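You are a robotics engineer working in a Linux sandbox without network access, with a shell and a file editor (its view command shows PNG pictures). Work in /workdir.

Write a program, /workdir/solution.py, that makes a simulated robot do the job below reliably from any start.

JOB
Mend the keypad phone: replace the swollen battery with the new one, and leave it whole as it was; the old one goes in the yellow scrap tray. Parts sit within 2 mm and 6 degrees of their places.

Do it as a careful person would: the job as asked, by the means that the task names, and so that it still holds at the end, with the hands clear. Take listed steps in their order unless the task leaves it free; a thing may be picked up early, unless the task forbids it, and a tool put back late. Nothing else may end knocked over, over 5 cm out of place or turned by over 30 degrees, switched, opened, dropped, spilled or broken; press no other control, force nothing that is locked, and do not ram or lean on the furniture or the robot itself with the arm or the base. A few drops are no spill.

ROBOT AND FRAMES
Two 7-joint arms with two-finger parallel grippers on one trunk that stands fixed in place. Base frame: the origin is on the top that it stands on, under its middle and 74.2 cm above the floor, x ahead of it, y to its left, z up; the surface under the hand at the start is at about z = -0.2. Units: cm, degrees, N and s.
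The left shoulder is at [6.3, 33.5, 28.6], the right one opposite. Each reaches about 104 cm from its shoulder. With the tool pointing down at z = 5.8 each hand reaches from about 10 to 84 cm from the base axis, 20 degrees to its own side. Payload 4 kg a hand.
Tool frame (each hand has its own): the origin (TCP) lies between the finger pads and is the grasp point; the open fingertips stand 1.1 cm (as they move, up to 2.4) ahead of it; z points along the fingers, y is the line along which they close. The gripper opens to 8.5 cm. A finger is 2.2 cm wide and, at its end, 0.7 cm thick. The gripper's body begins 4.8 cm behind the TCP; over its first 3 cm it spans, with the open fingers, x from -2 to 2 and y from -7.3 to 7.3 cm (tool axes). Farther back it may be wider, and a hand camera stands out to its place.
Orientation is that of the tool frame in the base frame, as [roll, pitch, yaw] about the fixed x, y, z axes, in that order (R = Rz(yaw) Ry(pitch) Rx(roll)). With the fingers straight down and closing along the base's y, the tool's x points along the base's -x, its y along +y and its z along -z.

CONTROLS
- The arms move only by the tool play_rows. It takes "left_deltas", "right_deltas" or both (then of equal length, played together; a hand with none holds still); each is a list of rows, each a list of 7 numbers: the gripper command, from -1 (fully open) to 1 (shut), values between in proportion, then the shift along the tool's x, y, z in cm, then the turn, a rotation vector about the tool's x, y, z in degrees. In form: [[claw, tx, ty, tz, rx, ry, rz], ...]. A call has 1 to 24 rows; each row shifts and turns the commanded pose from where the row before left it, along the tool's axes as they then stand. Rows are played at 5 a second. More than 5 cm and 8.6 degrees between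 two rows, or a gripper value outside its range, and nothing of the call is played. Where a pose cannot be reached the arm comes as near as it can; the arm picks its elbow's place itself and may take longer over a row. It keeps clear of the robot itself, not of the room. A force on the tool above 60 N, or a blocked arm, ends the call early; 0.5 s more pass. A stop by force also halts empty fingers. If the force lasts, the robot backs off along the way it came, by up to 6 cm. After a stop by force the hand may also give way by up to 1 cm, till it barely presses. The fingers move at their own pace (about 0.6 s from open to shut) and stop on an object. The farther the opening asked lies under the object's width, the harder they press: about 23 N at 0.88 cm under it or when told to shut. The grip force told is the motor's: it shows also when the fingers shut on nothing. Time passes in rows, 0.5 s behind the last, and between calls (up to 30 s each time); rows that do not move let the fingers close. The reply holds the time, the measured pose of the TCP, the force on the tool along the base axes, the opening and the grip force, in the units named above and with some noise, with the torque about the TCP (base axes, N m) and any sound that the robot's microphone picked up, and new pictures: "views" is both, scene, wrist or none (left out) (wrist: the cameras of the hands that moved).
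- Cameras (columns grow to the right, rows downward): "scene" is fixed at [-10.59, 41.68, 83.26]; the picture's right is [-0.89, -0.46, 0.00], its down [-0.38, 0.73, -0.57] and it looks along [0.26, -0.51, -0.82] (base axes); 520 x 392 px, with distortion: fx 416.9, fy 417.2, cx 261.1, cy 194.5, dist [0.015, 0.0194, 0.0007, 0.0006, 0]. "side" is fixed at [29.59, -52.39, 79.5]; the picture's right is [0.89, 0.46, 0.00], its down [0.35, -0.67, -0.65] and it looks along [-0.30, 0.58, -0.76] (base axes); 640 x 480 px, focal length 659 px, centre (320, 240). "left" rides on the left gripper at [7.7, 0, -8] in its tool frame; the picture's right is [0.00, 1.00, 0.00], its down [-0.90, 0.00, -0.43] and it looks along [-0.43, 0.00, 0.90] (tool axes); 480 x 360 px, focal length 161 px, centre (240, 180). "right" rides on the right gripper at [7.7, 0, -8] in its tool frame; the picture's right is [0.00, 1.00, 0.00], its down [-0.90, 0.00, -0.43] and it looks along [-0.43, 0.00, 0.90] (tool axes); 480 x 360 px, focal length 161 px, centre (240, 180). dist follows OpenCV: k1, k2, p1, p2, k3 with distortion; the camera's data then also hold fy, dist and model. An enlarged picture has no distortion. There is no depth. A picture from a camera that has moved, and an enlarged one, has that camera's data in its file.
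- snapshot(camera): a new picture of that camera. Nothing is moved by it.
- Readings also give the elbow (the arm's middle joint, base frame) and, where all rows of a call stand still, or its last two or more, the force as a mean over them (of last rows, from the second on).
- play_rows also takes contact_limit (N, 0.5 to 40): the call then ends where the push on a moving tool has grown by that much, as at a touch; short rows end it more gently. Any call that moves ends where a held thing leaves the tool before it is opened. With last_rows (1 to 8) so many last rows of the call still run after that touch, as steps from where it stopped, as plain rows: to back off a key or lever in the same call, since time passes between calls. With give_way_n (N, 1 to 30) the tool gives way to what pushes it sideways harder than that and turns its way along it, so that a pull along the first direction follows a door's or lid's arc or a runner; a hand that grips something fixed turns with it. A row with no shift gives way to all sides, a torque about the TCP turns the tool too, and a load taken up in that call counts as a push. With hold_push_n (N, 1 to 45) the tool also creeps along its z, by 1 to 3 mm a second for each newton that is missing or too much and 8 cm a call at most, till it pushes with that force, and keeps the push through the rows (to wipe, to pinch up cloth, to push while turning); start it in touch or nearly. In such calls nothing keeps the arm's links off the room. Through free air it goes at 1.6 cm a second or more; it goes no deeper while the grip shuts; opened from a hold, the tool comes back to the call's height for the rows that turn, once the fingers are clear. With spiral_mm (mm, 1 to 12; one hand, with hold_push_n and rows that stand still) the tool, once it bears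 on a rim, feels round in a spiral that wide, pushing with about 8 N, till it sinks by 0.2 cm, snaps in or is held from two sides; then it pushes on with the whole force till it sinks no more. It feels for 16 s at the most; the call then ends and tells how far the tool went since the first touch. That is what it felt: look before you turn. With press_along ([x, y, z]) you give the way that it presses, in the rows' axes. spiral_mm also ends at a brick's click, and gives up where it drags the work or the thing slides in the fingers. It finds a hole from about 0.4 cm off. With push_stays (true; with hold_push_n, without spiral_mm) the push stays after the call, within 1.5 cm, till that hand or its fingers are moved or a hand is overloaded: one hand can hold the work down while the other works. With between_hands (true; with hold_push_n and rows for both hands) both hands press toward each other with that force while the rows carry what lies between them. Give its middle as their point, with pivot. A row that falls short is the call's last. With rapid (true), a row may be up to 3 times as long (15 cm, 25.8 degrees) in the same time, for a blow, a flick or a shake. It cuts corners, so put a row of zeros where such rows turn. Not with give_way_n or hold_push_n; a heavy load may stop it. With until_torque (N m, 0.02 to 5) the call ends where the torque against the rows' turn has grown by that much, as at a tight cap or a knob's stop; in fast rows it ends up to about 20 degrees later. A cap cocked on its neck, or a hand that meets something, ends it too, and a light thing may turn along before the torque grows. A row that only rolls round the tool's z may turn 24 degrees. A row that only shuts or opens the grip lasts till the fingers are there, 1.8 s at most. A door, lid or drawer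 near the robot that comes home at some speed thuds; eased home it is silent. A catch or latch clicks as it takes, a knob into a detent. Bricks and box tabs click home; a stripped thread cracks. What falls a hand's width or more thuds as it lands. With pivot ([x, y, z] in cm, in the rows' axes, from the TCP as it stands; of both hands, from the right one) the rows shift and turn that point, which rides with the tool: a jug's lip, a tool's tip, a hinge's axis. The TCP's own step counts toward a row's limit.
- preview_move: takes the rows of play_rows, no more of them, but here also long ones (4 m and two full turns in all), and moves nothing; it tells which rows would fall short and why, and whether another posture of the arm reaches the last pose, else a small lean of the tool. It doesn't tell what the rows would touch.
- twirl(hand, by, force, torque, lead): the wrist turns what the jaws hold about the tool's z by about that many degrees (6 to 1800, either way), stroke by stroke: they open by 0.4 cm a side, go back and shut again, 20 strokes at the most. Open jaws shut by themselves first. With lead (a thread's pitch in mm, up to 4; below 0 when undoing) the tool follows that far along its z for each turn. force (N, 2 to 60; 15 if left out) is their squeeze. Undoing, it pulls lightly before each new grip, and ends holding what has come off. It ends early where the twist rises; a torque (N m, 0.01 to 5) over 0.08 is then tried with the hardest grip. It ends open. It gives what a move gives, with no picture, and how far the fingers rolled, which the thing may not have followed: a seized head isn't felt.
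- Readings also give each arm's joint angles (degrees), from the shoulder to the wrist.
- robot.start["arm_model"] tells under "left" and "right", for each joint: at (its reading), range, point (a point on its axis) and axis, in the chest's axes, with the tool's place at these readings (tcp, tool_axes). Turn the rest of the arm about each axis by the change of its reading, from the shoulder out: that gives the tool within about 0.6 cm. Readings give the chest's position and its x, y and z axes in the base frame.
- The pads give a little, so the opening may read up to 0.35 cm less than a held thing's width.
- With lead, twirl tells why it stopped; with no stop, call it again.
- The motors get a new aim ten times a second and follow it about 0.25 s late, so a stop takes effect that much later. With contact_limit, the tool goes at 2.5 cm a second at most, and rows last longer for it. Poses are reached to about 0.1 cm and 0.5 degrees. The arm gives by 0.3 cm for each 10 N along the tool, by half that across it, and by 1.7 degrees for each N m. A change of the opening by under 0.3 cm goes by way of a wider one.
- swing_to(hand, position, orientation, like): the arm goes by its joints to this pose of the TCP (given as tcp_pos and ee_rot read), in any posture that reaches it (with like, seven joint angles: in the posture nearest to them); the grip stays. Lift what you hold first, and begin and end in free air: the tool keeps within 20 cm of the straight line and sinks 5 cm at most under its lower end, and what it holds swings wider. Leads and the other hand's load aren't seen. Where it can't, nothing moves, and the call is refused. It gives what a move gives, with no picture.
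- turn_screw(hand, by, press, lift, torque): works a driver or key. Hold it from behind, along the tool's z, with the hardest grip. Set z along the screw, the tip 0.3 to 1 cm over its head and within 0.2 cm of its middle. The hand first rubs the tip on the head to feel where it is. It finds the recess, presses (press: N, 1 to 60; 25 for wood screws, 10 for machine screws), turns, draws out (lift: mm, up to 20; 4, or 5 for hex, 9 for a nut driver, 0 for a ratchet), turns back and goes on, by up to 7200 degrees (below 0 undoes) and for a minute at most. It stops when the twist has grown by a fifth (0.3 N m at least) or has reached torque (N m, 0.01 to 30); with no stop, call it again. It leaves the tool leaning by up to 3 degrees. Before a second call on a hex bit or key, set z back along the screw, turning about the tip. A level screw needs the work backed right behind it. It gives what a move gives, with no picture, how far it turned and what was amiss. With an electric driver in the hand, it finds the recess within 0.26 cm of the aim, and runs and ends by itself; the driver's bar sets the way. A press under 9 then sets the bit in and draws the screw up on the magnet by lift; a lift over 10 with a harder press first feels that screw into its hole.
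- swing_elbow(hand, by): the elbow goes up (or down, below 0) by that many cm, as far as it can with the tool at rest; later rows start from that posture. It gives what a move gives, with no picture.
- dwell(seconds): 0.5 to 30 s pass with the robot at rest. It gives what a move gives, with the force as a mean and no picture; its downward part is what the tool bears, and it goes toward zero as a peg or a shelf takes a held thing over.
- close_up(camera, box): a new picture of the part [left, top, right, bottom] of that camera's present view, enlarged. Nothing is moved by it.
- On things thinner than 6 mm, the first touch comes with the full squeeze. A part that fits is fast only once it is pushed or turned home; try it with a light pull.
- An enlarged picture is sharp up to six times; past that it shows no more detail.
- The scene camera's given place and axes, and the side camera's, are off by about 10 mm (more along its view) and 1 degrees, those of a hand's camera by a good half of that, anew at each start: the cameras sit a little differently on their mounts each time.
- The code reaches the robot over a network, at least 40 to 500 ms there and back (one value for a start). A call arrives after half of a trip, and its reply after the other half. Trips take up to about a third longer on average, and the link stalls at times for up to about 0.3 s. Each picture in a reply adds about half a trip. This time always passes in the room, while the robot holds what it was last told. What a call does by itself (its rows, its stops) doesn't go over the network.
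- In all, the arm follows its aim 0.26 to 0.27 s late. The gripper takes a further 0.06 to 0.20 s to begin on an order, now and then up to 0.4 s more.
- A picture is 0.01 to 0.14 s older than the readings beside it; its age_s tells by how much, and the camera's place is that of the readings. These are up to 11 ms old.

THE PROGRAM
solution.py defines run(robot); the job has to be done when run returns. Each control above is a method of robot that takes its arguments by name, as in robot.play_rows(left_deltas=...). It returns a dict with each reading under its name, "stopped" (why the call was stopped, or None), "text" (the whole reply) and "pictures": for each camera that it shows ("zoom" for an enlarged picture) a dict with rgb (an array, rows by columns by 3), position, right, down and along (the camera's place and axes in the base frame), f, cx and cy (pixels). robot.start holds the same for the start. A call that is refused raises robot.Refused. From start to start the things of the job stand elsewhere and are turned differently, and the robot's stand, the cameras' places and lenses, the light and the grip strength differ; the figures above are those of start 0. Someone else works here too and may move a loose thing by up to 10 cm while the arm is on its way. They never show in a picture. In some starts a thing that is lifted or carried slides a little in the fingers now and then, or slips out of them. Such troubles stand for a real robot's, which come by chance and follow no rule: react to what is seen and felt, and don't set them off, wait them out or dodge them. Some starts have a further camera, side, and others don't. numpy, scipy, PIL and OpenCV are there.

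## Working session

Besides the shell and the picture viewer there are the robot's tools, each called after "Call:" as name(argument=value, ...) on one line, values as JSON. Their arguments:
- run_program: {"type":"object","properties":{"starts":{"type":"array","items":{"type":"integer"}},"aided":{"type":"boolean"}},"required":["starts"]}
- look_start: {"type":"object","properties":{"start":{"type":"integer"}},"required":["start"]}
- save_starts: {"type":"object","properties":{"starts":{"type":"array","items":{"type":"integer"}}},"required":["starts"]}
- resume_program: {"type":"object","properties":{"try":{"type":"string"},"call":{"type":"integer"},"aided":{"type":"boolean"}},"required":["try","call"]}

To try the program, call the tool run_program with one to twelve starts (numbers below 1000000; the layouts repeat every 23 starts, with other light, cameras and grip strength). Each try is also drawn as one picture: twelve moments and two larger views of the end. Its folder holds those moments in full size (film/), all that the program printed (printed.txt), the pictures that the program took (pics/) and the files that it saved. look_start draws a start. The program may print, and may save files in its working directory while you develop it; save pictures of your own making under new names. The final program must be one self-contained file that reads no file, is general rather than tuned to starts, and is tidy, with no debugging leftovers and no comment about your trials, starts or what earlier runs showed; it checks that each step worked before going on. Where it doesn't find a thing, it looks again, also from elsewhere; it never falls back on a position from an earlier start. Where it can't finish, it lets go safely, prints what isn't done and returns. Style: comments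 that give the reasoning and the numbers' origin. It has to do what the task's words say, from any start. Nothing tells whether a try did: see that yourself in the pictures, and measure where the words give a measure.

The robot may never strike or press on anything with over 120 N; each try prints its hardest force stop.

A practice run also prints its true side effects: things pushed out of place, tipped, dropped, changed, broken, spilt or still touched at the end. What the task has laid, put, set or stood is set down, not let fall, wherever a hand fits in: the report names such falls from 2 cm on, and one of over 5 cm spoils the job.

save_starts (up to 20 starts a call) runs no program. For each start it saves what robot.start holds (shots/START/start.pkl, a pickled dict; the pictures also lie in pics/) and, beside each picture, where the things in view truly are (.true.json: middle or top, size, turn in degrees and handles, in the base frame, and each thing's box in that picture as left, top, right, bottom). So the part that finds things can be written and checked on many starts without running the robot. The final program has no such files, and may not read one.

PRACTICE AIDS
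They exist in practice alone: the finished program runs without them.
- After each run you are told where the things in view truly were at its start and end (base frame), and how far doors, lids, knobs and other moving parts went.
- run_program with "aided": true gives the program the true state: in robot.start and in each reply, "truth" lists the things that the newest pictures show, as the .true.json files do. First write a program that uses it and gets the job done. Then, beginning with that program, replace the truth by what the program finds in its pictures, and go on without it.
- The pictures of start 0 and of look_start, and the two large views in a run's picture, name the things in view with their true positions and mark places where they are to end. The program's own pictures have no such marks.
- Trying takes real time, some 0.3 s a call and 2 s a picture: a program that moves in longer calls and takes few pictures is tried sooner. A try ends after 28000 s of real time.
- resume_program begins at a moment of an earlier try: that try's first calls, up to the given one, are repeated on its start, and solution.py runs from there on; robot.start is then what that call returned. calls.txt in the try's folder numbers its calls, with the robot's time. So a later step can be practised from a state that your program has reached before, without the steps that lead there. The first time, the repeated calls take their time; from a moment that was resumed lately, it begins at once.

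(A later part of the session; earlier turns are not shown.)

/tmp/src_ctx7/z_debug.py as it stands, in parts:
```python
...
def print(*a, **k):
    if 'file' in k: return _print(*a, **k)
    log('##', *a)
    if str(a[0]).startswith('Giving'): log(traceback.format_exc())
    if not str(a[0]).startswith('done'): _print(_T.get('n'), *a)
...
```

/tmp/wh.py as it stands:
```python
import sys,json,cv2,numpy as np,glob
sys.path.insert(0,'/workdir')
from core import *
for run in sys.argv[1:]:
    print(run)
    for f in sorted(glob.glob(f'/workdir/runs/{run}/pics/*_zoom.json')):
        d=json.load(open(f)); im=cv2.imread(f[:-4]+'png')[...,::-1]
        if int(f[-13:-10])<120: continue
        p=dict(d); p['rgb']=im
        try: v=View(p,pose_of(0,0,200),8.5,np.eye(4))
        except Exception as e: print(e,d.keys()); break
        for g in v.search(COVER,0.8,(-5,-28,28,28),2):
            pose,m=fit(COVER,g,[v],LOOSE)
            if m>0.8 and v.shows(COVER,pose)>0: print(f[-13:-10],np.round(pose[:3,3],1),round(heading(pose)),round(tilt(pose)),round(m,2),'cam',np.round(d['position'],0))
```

Call:
run_program(starts=[203,204,205,206,207,208,209,210,211,212,213])

```text
start 203: the program ran to its end; ended at 424 s after 233 calls; force stops 0; side effects: none; picture: runs/061_start203/film.png
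truly, at the start (base frame, cm): red keypad phone middle [14.2, -2.7, 0.9], turned -111.0 degrees; new battery middle [12.5, -16.9, 1.5], turned -92.0 degrees; battery cover middle [13.6, -4.2, 1.3], turned -111.0 degrees; scrap top [8.3, 14.2, 0.4], turned -57.0 degrees; leaflet middle [34.1, 5.1, 13.1], turned -88.0 degrees; enamel mug middle [37.0, -31.0, 3.8], turned -125.0 degrees; bench supply middle [12.9, -51.5, 6.6], turned -90.0 degrees; yellow scrap tray middle [8.3, 14.2, 1.5], turned -57.0 degrees
truly, at the end (base frame, cm): red keypad phone middle [14.1, -2.6, 0.9], turned -111.0 degrees; new battery middle [13.6, -4.1, 1.2], turned -111.0 degrees; battery cover middle [13.6, -4.1, 1.3], turned -111.0 degrees; swollen battery middle [8.2, 14.4, 0.7], turned -146.0 degrees; scrap top [8.3, 14.2, 0.4], turned -57.0 degrees; enamel mug middle [37.0, -31.0, 3.8], turned -125.0 degrees; bench supply middle [12.9, -51.5, 6.6], turned -90.0 degrees; sticky notes middle [35.0, 48.0, 0.3], turned -73.0 degrees; leaflet middle [34.1, 5.1, 13.1], turned -88.0 degrees; yellow scrap tray middle [8.3, 14.2, 1.5], turned -57.0 degrees; red plug middle [-5.5, -47.0, 0.3], turned 0.0 degrees
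done: find the things
done: take the cover off
done: put the swollen battery in the tray
done: put the new battery in
done: put the cover on
done: put the phone back
done: clear the hands away

start 204: the program ran to its end; ended at 396 s after 221 calls; force stops 0; side effects: none; picture: runs/061_start204/film.png
truly, at the start (base frame, cm): red keypad phone middle [15.2, 4.5, 0.9], turned -72.0 degrees; new battery middle [12.5, -17.0, 1.5], turned -90.0 degrees; battery cover middle [15.7, 3.0, 1.3], turned -72.0 degrees; scrap top [8.5, 19.1, 0.4], turned -93.0 degrees; leaflet middle [34.2, 8.2, 13.1], turned -89.0 degrees; yellow scrap tray middle [8.5, 19.1, 1.5], turned -93.0 degrees; enamel mug middle [37.0, -31.0, 3.8], turned -125.0 degrees; sticky notes middle [35.0, 48.0, 0.3], turned -73.0 degrees
truly, at the end (base frame, cm): red keypad phone middle [15.1, 4.5, 0.9], turned -72.0 degrees; new battery middle [15.6, 3.0, 1.2], turned -72.0 degrees; battery cover middle [15.6, 3.0, 1.3], turned -72.0 degrees; swollen battery middle [8.4, 19.2, 0.7], turned -145.0 degrees; scrap top [8.5, 19.1, 0.4], turned -93.0 degrees; enamel mug middle [37.0, -31.0, 3.8], turned -125.0 degrees; bench supply middle [12.9, -51.5, 6.6], turned -90.0 degrees; sticky notes middle [35.0, 48.0, 0.3], turned -73.0 degrees; leaflet middle [34.2, 8.2, 13.1], turned -89.0 degrees; yellow scrap tray middle [8.5, 19.1, 1.5], turned -93.0 degrees; back shell middle [4.2, 57.5, 1.4], turned -90.0 degrees; red plug middle [-5.5, -47.0, 0.3], turned 0.0 degrees
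done: find the things
done: take the cover off
done: put the swollen battery in the tray
done: put the new battery in
done: put the cover on
done: put the phone back
done: clear the hands away

start 205: the program ran to its end; ended at 404 s after 227 calls; force stops 0; side effects: none; picture: runs/061_start205/film.png
truly, at the start (base frame, cm): red keypad phone middle [18.9, 2.3, 0.9], turned -86.0 degrees; new battery middle [12.5, -17.0, 1.5], turned -90.0 degrees; battery cover middle [19.0, 0.7, 1.3], turned -86.0 degrees; scrap top [7.3, 14.2, 0.4], turned -108.0 degrees; leaflet middle [34.7, 0.7, 13.1], turned -91.0 degrees; enamel mug middle [37.0, -31.0, 3.8], turned -125.0 degrees; yellow scrap tray middle [7.3, 14.2, 1.5], turned -108.0 degrees; sticky notes middle [35.0, 48.0, 0.3], turned -73.0 degrees
truly, at the end (base frame, cm): red keypad phone middle [18.8, 2.3, 0.9], turned -86.0 degrees; new battery middle [18.9, 0.8, 1.2], turned -86.0 degrees; battery cover middle [18.9, 0.7, 1.3], turned -86.0 degrees; swollen battery middle [7.3, 14.4, 0.7], turned -145.0 degrees; scrap top [7.3, 14.2, 0.4], turned -108.0 degrees; enamel mug middle [37.0, -31.0, 3.8], turned -125.0 degrees; bench supply middle [12.9, -51.5, 6.6], turned -90.0 degrees; sticky notes middle [35.0, 48.0, 0.3], turned -73.0 degrees; yellow scrap tray middle [7.3, 14.2, 1.5], turned -108.0 degrees; leaflet middle [34.7, 0.7, 13.1], turned -91.0 degrees; back shell middle [4.2, 57.5, 1.4], turned -90.0 degrees; red plug middle [-5.5, -47.0, 0.3], turned 0.0 degrees
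done: find the things
done: take the cover off
done: put the swollen battery in the tray
done: put the new battery in
done: put the cover on
done: put the phone back
done: clear the hands away

start 206: the program ran to its end; ended at 490 s after 238 calls; force stops 0; side effects: none; picture: runs/061_start206/film.png
truly, at the start (base frame, cm): red keypad phone middle [19.2, -1.8, 0.9], turned -90.0 degrees; new battery middle [12.5, -17.0, 1.5], turned -90.0 degrees; battery cover middle [19.2, -3.4, 1.3], turned -90.0 degrees; scrap top [7.6, 15.3, 0.4], turned -113.0 degrees; leaflet middle [34.3, 4.0, 13.1], turned -88.0 degrees; enamel mug middle [37.0, -31.0, 3.8], turned -125.0 degrees; yellow scrap tray middle [7.6, 15.3, 1.5], turned -113.0 degrees; bench supply middle [12.9, -51.5, 6.6], turned -90.0 degrees
truly, at the end (base frame, cm): red keypad phone middle [19.1, -1.9, 0.9], turned -89.0 degrees; new battery middle [19.2, -3.3, 1.2], turned -89.0 degrees; battery cover middle [19.2, -3.5, 1.3], turned -89.0 degrees; swollen battery middle [7.6, 15.2, 0.7], turned -145.0 degrees; scrap top [7.6, 15.3, 0.4], turned -113.0 degrees; enamel mug middle [37.0, -31.0, 3.8], turned -125.0 degrees; bench supply middle [12.9, -51.5, 6.6], turned -90.0 degrees; sticky notes middle [35.0, 48.0, 0.3], turned -73.0 degrees; leaflet middle [34.3, 4.0, 13.1], turned -88.0 degrees; yellow scrap tray middle [7.6, 15.3, 1.5], turned -113.0 degrees; back shell middle [4.2, 57.5, 1.4], turned -90.0 degrees; red plug middle [-5.5, -47.0, 0.3], turned 0.0 degrees
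done: find the things
done: take the cover off
done: put the swollen battery in the tray
done: put the new battery in
the fingers closed to 3.63 cm, not on the cover
done: put the cover on
done: put the phone back
done: clear the hands away

start 207: the program ran to its end; ended at 414 s after 236 calls; force stops 0; side effects: none; picture: runs/061_start207/film.png
truly, at the start (base frame, cm): red keypad phone middle [12.1, -2.3, 0.9], turned -110.0 degrees; new battery middle [12.5, -17.0, 1.5], turned -90.0 degrees; battery cover middle [11.6, -3.8, 1.3], turned -110.0 degrees; scrap top [5.0, 14.7, 0.4], turned -126.0 degrees; leaflet middle [34.6, 0.4, 13.1], turned -92.0 degrees; enamel mug middle [37.0, -31.0, 3.8], turned -125.0 degrees; bench supply middle [12.9, -51.5, 6.6], turned -90.0 degrees
truly, at the end (base frame, cm): red keypad phone middle [12.0, -2.4, 0.9], turned -110.0 degrees; new battery middle [11.6, -3.8, 1.2], turned -109.0 degrees; battery cover middle [11.5, -3.9, 1.3], turned -110.0 degrees; swollen battery middle [4.9, 14.8, 0.7], turned -114.0 degrees; scrap top [5.0, 14.7, 0.4], turned -126.0 degrees; enamel mug middle [37.0, -31.0, 3.8], turned -125.0 degrees; bench supply middle [12.9, -51.5, 6.6], turned -90.0 degrees; sticky notes middle [35.0, 48.0, 0.3], turned -73.0 degrees; leaflet middle [34.6, 0.4, 13.1], turned -92.0 degrees; yellow scrap tray middle [5.0, 14.7, 1.5], turned -126.0 degrees; back shell middle [4.2, 57.5, 1.4], turned -90.0 degrees; red plug middle [-5.5, -47.0, 0.3], turned 0.0 degrees
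done: find the things
done: take the cover off
done: put the swollen battery in the tray
done: put the new battery in
the fingers closed to 3.6 cm, not on the cover
done: put the cover on
done: put the phone back
done: clear the hands away

start 208: the program ran to its end; ended at 394 s after 228 calls; force stops 0; side effects: none; picture: runs/061_start208/film.png
truly, at the start (base frame, cm): red keypad phone middle [13.4, 0.2, 0.9], turned -90.0 degrees; new battery middle [12.5, -17.0, 1.5], turned -90.0 degrees; battery cover middle [13.4, -1.4, 1.3], turned -90.0 degrees; scrap top [10.1, 16.2, 0.4], turned -61.0 degrees; leaflet middle [33.8, 3.9, 13.1], turned -90.0 degrees; enamel mug middle [37.0, -31.0, 3.8], turned -125.0 degrees; yellow scrap tray middle [10.1, 16.2, 1.5], turned -61.0 degrees; sticky notes middle [35.0, 48.0, 0.3], turned -73.0 degrees
truly, at the end (base frame, cm): red keypad phone middle [13.6, 0.4, 0.9], turned -90.0 degrees; new battery middle [13.6, -1.1, 1.2], turned -90.0 degrees; battery cover middle [13.6, -1.2, 1.3], turned -90.0 degrees; swollen battery middle [10.2, 16.3, 0.7], turned -144.0 degrees; scrap top [10.1, 16.2, 0.4], turned -61.0 degrees; enamel mug middle [37.0, -31.0, 3.8], turned -125.0 degrees; bench supply middle [12.9, -51.5, 6.6], turned -90.0 degrees; sticky notes middle [35.0, 48.0, 0.3], turned -73.0 degrees; leaflet middle [33.8, 3.9, 13.1], turned -90.0 degrees; yellow scrap tray middle [10.1, 16.2, 1.5], turned -61.0 degrees; back shell middle [4.2, 57.5, 1.4], turned -90.0 degrees; red plug middle [-5.5, -47.0, 0.3], turned 0.0 degrees
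done: find the things
done: take the cover off
done: put the swollen battery in the tray
done: put the new battery in
done: put the cover on
done: put the phone back
done: clear the hands away

start 209: the program ran to its end; ended at 516 s after 253 calls; force stops 0; side effects: none; picture: runs/061_start209/film.png
truly, at the start (base frame, cm): red keypad phone middle [17.2, -2.8, 0.9], turned -110.0 degrees; new battery middle [12.5, -17.0, 1.5], turned -90.0 degrees; battery cover middle [16.7, -4.3, 1.3], turned -110.0 degrees; scrap top [13.3, 14.0, 0.4], turned -120.0 degrees; leaflet middle [34.1, 0.0, 13.1], turned -90.0 degrees; enamel mug middle [37.0, -31.0, 3.8], turned -125.0 degrees; yellow scrap tray middle [13.3, 14.0, 1.5], turned -120.0 degrees; bench supply middle [12.9, -51.5, 6.6], turned -90.0 degrees
truly, at the end (base frame, cm): red keypad phone middle [17.2, -2.7, 0.9], turned -110.0 degrees; new battery middle [16.7, -4.2, 1.2], turned -110.0 degrees; battery cover middle [16.7, -4.2, 1.3], turned -110.0 degrees; swollen battery middle [13.1, 14.2, 0.7], turned -145.0 degrees; scrap top [13.3, 14.0, 0.4], turned -120.0 degrees; enamel mug middle [37.0, -31.0, 3.8], turned -125.0 degrees; bench supply middle [12.9, -51.5, 6.6], turned -90.0 degrees; sticky notes middle [35.0, 48.0, 0.3], turned -73.0 degrees; yellow scrap tray middle [13.3, 14.0, 1.5], turned -120.0 degrees; leaflet middle [34.1, 0.0, 13.1], turned -90.0 degrees; back shell middle [4.2, 57.5, 1.4], turned -90.0 degrees; red plug middle [-5.5, -47.0, 0.3], turned 0.0 degrees
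done: find the things
done: take the cover off
done: put the swollen battery in the tray
done: put the new battery in
done: put the cover on
done: put the phone back
done: clear the hands away

start 210: the program ran to its end; ended at 450 s after 231 calls; force stops 0; side effects: none; picture: runs/061_start210/film.png
truly, at the start (base frame, cm): red keypad phone middle [17.3, 2.4, 0.9], turned -125.0 degrees; new battery middle [12.5, -17.0, 1.5], turned -90.0 degrees; battery cover middle [16.4, 1.1, 1.3], turned -125.0 degrees; scrap top [9.6, 18.7, 0.4], turned -116.0 degrees; leaflet middle [34.1, 0.0, 13.1], turned -90.0 degrees; enamel mug middle [37.0, -31.0, 3.8], turned -125.0 degrees; sticky notes middle [35.0, 48.0, 0.3], turned -73.0 degrees; yellow scrap tray middle [9.6, 18.7, 1.5], turned -116.0 degrees
truly, at the end (base frame, cm): red keypad phone middle [17.5, 2.3, 0.9], turned -125.0 degrees; new battery middle [16.7, 1.1, 1.2], turned -125.0 degrees; battery cover middle [16.6, 1.0, 1.3], turned -125.0 degrees; swollen battery middle [9.5, 18.7, 0.7], turned -145.0 degrees; scrap top [9.6, 18.7, 0.4], turned -116.0 degrees; enamel mug middle [37.0, -31.0, 3.8], turned -125.0 degrees; bench supply middle [12.9, -51.5, 6.6], turned -90.0 degrees; sticky notes middle [35.0, 48.0, 0.3], turned -73.0 degrees; yellow scrap tray middle [9.6, 18.7, 1.5], turned -116.0 degrees; leaflet middle [34.1, 0.0, 13.1], turned -90.0 degrees; back shell middle [4.2, 57.5, 1.4], turned -90.0 degrees; red plug middle [-5.5, -47.0, 0.3], turned 0.0 degrees
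done: find the things
done: take the cover off
done: put the swollen battery in the tray
done: put the new battery in
done: put the cover on
done: put the phone back
done: clear the hands away

start 211: the program ran to its end; ended at 451 s after 251 calls; force stops 0; side effects: none; picture: runs/061_start211/film.png
truly, at the start (base frame, cm): red keypad phone middle [16.2, 1.6, 0.9], turned -69.0 degrees; new battery middle [12.5, -17.0, 1.5], turned -90.0 degrees; battery cover middle [16.8, 0.1, 1.3], turned -69.0 degrees; scrap top [4.8, 13.8, 0.4], turned -93.0 degrees; leaflet middle [34.6, 7.4, 13.1], turned -89.0 degrees; enamel mug middle [37.0, -31.0, 3.8], turned -125.0 degrees; yellow scrap tray middle [4.8, 13.8, 1.5], turned -93.0 degrees
truly, at the end (base frame, cm): red keypad phone middle [16.3, 1.5, 0.9], turned -69.0 degrees; new battery middle [16.8, 0.0, 1.2], turned -70.0 degrees; battery cover middle [16.9, 0.0, 1.3], turned -69.0 degrees; swollen battery middle [4.7, 13.9, 0.7], turned -145.0 degrees; scrap top [4.8, 13.8, 0.4], turned -93.0 degrees; enamel mug middle [37.0, -31.0, 3.8], turned -125.0 degrees; bench supply middle [12.9, -51.5, 6.6], turned -90.0 degrees; sticky notes middle [35.0, 48.0, 0.3], turned -73.0 degrees; leaflet middle [34.6, 7.4, 13.1], turned -89.0 degrees; yellow scrap tray middle [4.8, 13.8, 1.5], turned -93.0 degrees; back shell middle [4.2, 57.5, 1.4], turned -90.0 degrees; red plug middle [-5.5, -47.0, 0.3], turned 0.0 degrees
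done: find the things
done: take the cover off
done: put the swollen battery in the tray
the new battery slipped out of the fingers
done: put the new battery in
done: put the cover on
done: put the phone back
done: clear the hands away

start 212: the program ran to its end; ended at 424 s after 230 calls; force stops 0; side effects: none; picture: runs/061_start212/film.png
truly, at the start (base frame, cm): red keypad phone middle [9.9, -0.4, 0.9], turned -93.0 degrees; new battery middle [12.5, -17.0, 1.5], turned -90.0 degrees; battery cover middle [9.8, -2.0, 1.3], turned -93.0 degrees; scrap top [4.8, 14.5, 0.4], turned -104.0 degrees; leaflet middle [34.8, 2.5, 13.1], turned -89.0 degrees; enamel mug middle [37.0, -31.0, 3.8], turned -125.0 degrees
truly, at the end (base frame, cm): red keypad phone middle [9.9, -0.5, 0.9], turned -92.0 degrees; new battery middle [9.8, -2.0, 1.2], turned -92.0 degrees; battery cover middle [9.8, -2.1, 1.3], turned -92.0 degrees; swollen battery middle [4.7, 14.8, 0.7], turned -145.0 degrees; scrap top [4.8, 14.5, 0.4], turned -104.0 degrees; enamel mug middle [37.0, -31.0, 3.8], turned -125.0 degrees; bench supply middle [12.9, -51.5, 6.6], turned -90.0 degrees; sticky notes middle [35.0, 48.0, 0.3], turned -73.0 degrees; leaflet middle [34.8, 2.5, 13.1], turned -89.0 degrees; yellow scrap tray middle [4.8, 14.5, 1.5], turned -104.0 degrees; back shell middle [4.2, 57.5, 1.4], turned -90.0 degrees; red plug middle [-5.5, -47.0, 0.3], turned 0.0 degrees
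done: find the things
done: take the cover off
done: put the swollen battery in the tray
done: put the new battery in
done: put the cover on
done: put the phone back
done: clear the hands away

start 213: the program ran to its end; ended at 438 s after 229 calls; force stops 0; side effects: none; picture: runs/061_start213/film.png
truly, at the start (base frame, cm): red keypad phone middle [14.0, 6.6, 0.9], turned -105.0 degrees; new battery middle [12.5, -17.0, 1.5], turned -90.0 degrees; battery cover middle [13.6, 5.1, 1.3], turned -105.0 degrees; scrap top [3.5, 15.5, 0.4], turned -91.0 degrees; leaflet middle [32.6, 1.3, 13.1], turned -90.0 degrees; sticky notes middle [35.0, 48.0, 0.3], turned -73.0 degrees; enamel mug middle [37.0, -31.0, 3.8], turned -125.0 degrees
truly, at the end (base frame, cm): red keypad phone middle [13.9, 6.8, 0.9], turned -105.0 degrees; new battery middle [13.5, 5.3, 1.2], turned -104.0 degrees; battery cover middle [13.5, 5.2, 1.3], turned -105.0 degrees; swollen battery middle [3.6, 15.6, 0.7], turned -145.0 degrees; scrap top [3.5, 15.5, 0.4], turned -91.0 degrees; enamel mug middle [37.0, -31.0, 3.8], turned -125.0 degrees; bench supply middle [12.9, -51.5, 6.6], turned -90.0 degrees; sticky notes middle [35.0, 48.0, 0.3], turned -73.0 degrees; leaflet middle [32.6, 1.3, 13.1], turned -90.0 degrees; yellow scrap tray middle [3.5, 15.5, 1.5], turned -91.0 degrees; back shell middle [4.2, 57.5, 1.4], turned -90.0 degrees; red plug middle [-5.5, -47.0, 0.3], turned 0.0 degrees
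done: find the things
done: take the cover off
done: put the swollen battery in the tray
done: put the new battery in
done: put the cover on
done: put the phone back
done: clear the hands away
```

```bash
cd /workdir; python3 - <<'E'
import numpy as np
# phone x,y,yaw ; battery x,y,yaw ; cover x,y,yaw  (true end places as reported)
D={191:(10.9,-.4,-82,11.1,-1.9,-81,11.2,-2.0,-82),192:(11.9,-4.9,-97,11.7,-6.3,-97,11.7,-6.4,-97),193:(13.1,-3.4,-128,12.2,-4.6,-128,12.1,-4.7,-127),
194:(11.6,-2.4,-61,12.3,-3.7,-61,12.4,-3.8,-62),195:(15,-1.3,-100,14.7,-2.7,-100,14.7,-2.8,-100),196:(11.2,-4.4,-106,10.8,-5.8,-105,10.8,-5.9,-106),
197:(13.4,-1.7,-113,12.9,-3.1,-113,12.8,-3.2,-113),198:(10.2,-1.2,-95,10,-2.7,-95,10,-2.8,-95),199:(16.9,1.5,-84,17.1,0,-84,17.1,-.1,-84),
200:(15.3,-5.6,-95,15.2,-7.1,-95,15.2,-7.2,-95),201:(12.5,1.6,-96,12.3,.1,-97,12.3,0,-96),202:(12,1.6,-117,11.3,.3,-117,11.3,.2,-117),
203:(14.1,-2.6,-111,13.6,-4.1,-111,13.6,-4.1,-111),204:(15.1,4.5,-72,15.6,3,-72,15.6,3,-72),205:(18.8,2.3,-86,18.9,.8,-86,18.9,.7,-86),
206:(19.1,-1.9,-89,19.2,-3.3,-89,19.2,-3.5,-89),207:(12,-2.4,-110,11.6,-3.8,-109,11.5,-3.9,-110),208:(13.6,.4,-90,13.6,-1.1,-90,13.6,-1.2,-90),
209:(17.2,-2.7,-110,16.7,-4.2,-110,16.7,-4.2,-110),210:(17.5,2.3,-125,16.7,1.1,-125,16.6,1,-125),211:(16.3,1.5,-69,16.8,0,-70,16.9,0,-69),
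212:(9.9,-.5,-92,9.8,-2,-92,9.8,-2.1,-92),213:(13.9,6.8,-105,13.5,5.3,-104,13.5,5.2,-105)}
eb,ec,ea=[],[],[]
for s,(x,y,a,bx,by,ba,cx,cy,ca) in D.items():
    u=np.array([np.cos(np.radians(a)),np.sin(np.radians(a))])
    eb.append(np.linalg.norm([bx-x,by-y]-1.45*u)); ec.append(np.linalg.norm([cx-x,cy-y]-1.6*u)); ea.append(max(abs(ba-a),abs(ca-a)))
print('battery off, max cm',round(max(eb),2),' cover',round(max(ec),2),' turn',max(ea))
E
python3 /tmp/wh.py 061_start206 061_start207 | awk '$1+0>195 || /start/' | grep -v -E " 15[4-7] "; md5sum solution.py runs/061_start213/solution.py runs/060_start191/solution.py
```

```text
battery off, max cm 0.15  cover 0.09  turn 1
061_start206
200 [14.8  7.1  0.1] 65 0 0.91 cam [ 9.  2. 34.]
201 [14.9  7.1 -0.2] 65 2 0.82 cam [ 9.  2. 34.]
202 [14.8  7.2 -0. ] 65 1 0.92 cam [ 9.  2. 34.]
203 [14.8  7.2 -0.1] 65 1 0.92 cam [ 9.  2. 34.]
211 [15.   6.5 -0.5] 65 0 0.89 cam [12. -1. 16.]
219 [18.2 11.5 -0.5] 64 1 0.84 cam [10. -2. 34.]
221 [18.2 11.5 -0.6] 64 0 0.89 cam [10. -2. 34.]
222 [18.  11.2  0.4] 64 3 0.89 cam [10. -2. 34.]
223 [18.2 11.5 -0.6] 64 0 0.9 cam [10. -2. 34.]
224 [18.2 11.5 -0.6] 64 0 0.89 cam [10. -2. 34.]
228 [18.  11.7 -0.6] 64 0 0.89 cam [15.  5. 16.]
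061_start207
196 [13.8  6.4  0.1] 66 0 0.87 cam [ 9.  2. 34.]
197 [13.8  6.4  0.2] 66 1 0.89 cam [ 9.  2. 34.]
197 [16.4 -2.8  1. ] 65 3 0.98 cam [ 9.  2. 34.]
198 [13.8  6.4  0.3] 66 1 0.89 cam [ 9.  2. 34.]
198 [16.5 -2.8  0.8] 65 3 0.97 cam [ 9.  2. 34.]
207 [14.8  6.1 -0. ] 65 1 0.89 cam [11. -1. 16.]
216 [18.  12.6  0. ] 65 2 0.89 cam [ 9. -2. 34.]
218 [18.1 12.7 -0.2] 65 1 0.9 cam [ 9. -2. 34.]
218 [17.2 -3.5  0.4] 64 3 0.98 cam [ 9. -2. 34.]
220 [18.  12.5  0.4] 65 3 0.89 cam [ 9. -2. 34.]
221 [18.1 12.7 -0.2] 65 1 0.9 cam [ 9. -2. 34.]
222 [18.1 12.7 -0.2] 65 1 0.9 cam [ 9. -2. 34.]
225 [18.3 13.1 -0.1] 65 1 0.89 cam [14.  6. 16.]
253 [17.1 -3.6  0.7] 64 2 0.99 cam [ 9. -2. 34.]
728525568a872967710aaed7108c2c7c  solution.py
728525568a872967710aaed7108c2c7c  runs/061_start213/solution.py
728525568a872967710aaed7108c2c7c  runs/060_start191/solution.py
```

View /workdir/runs/061_start211/film.png

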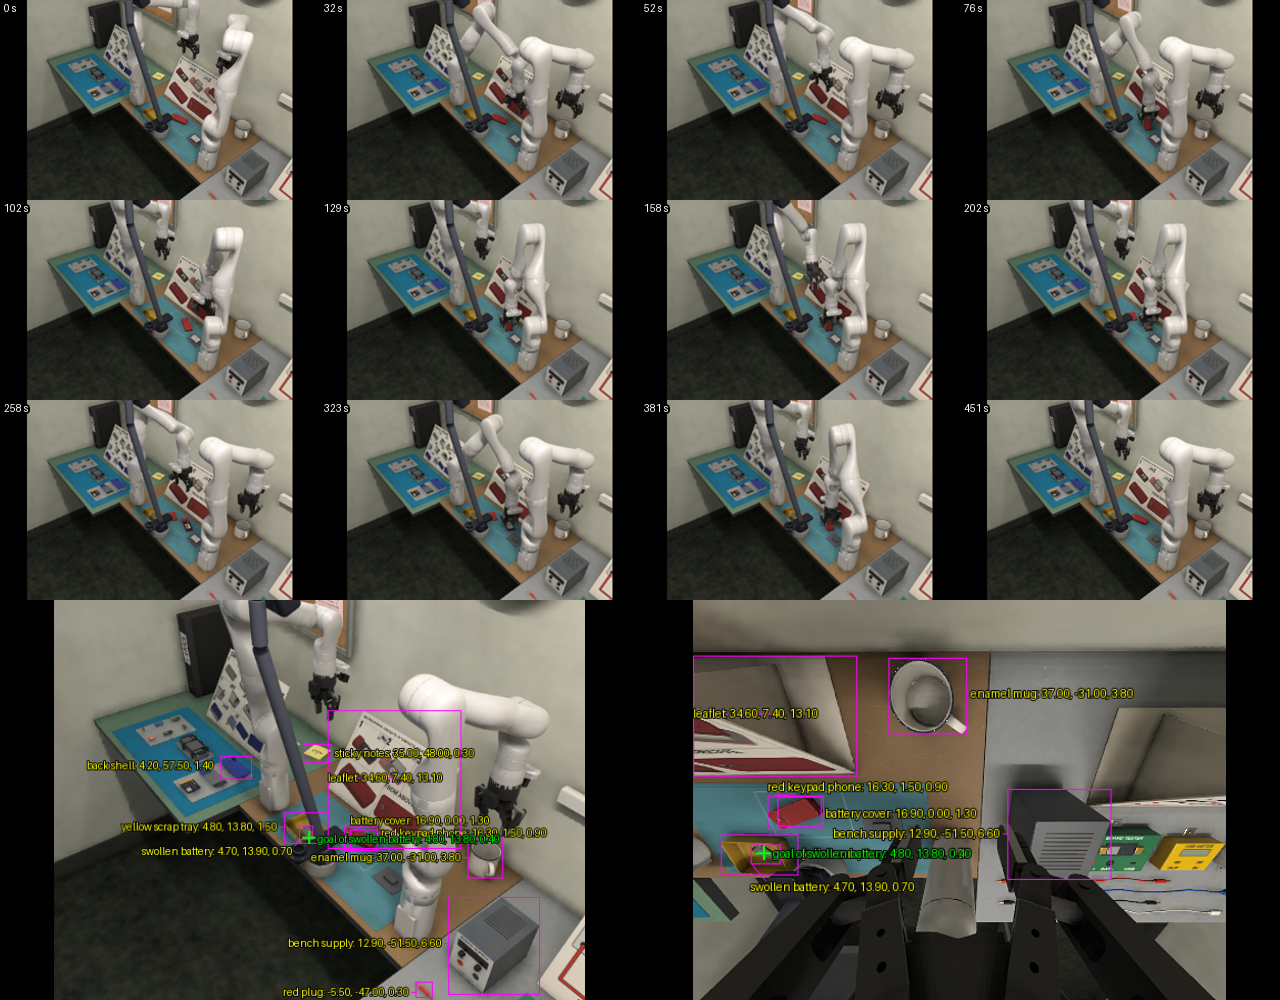

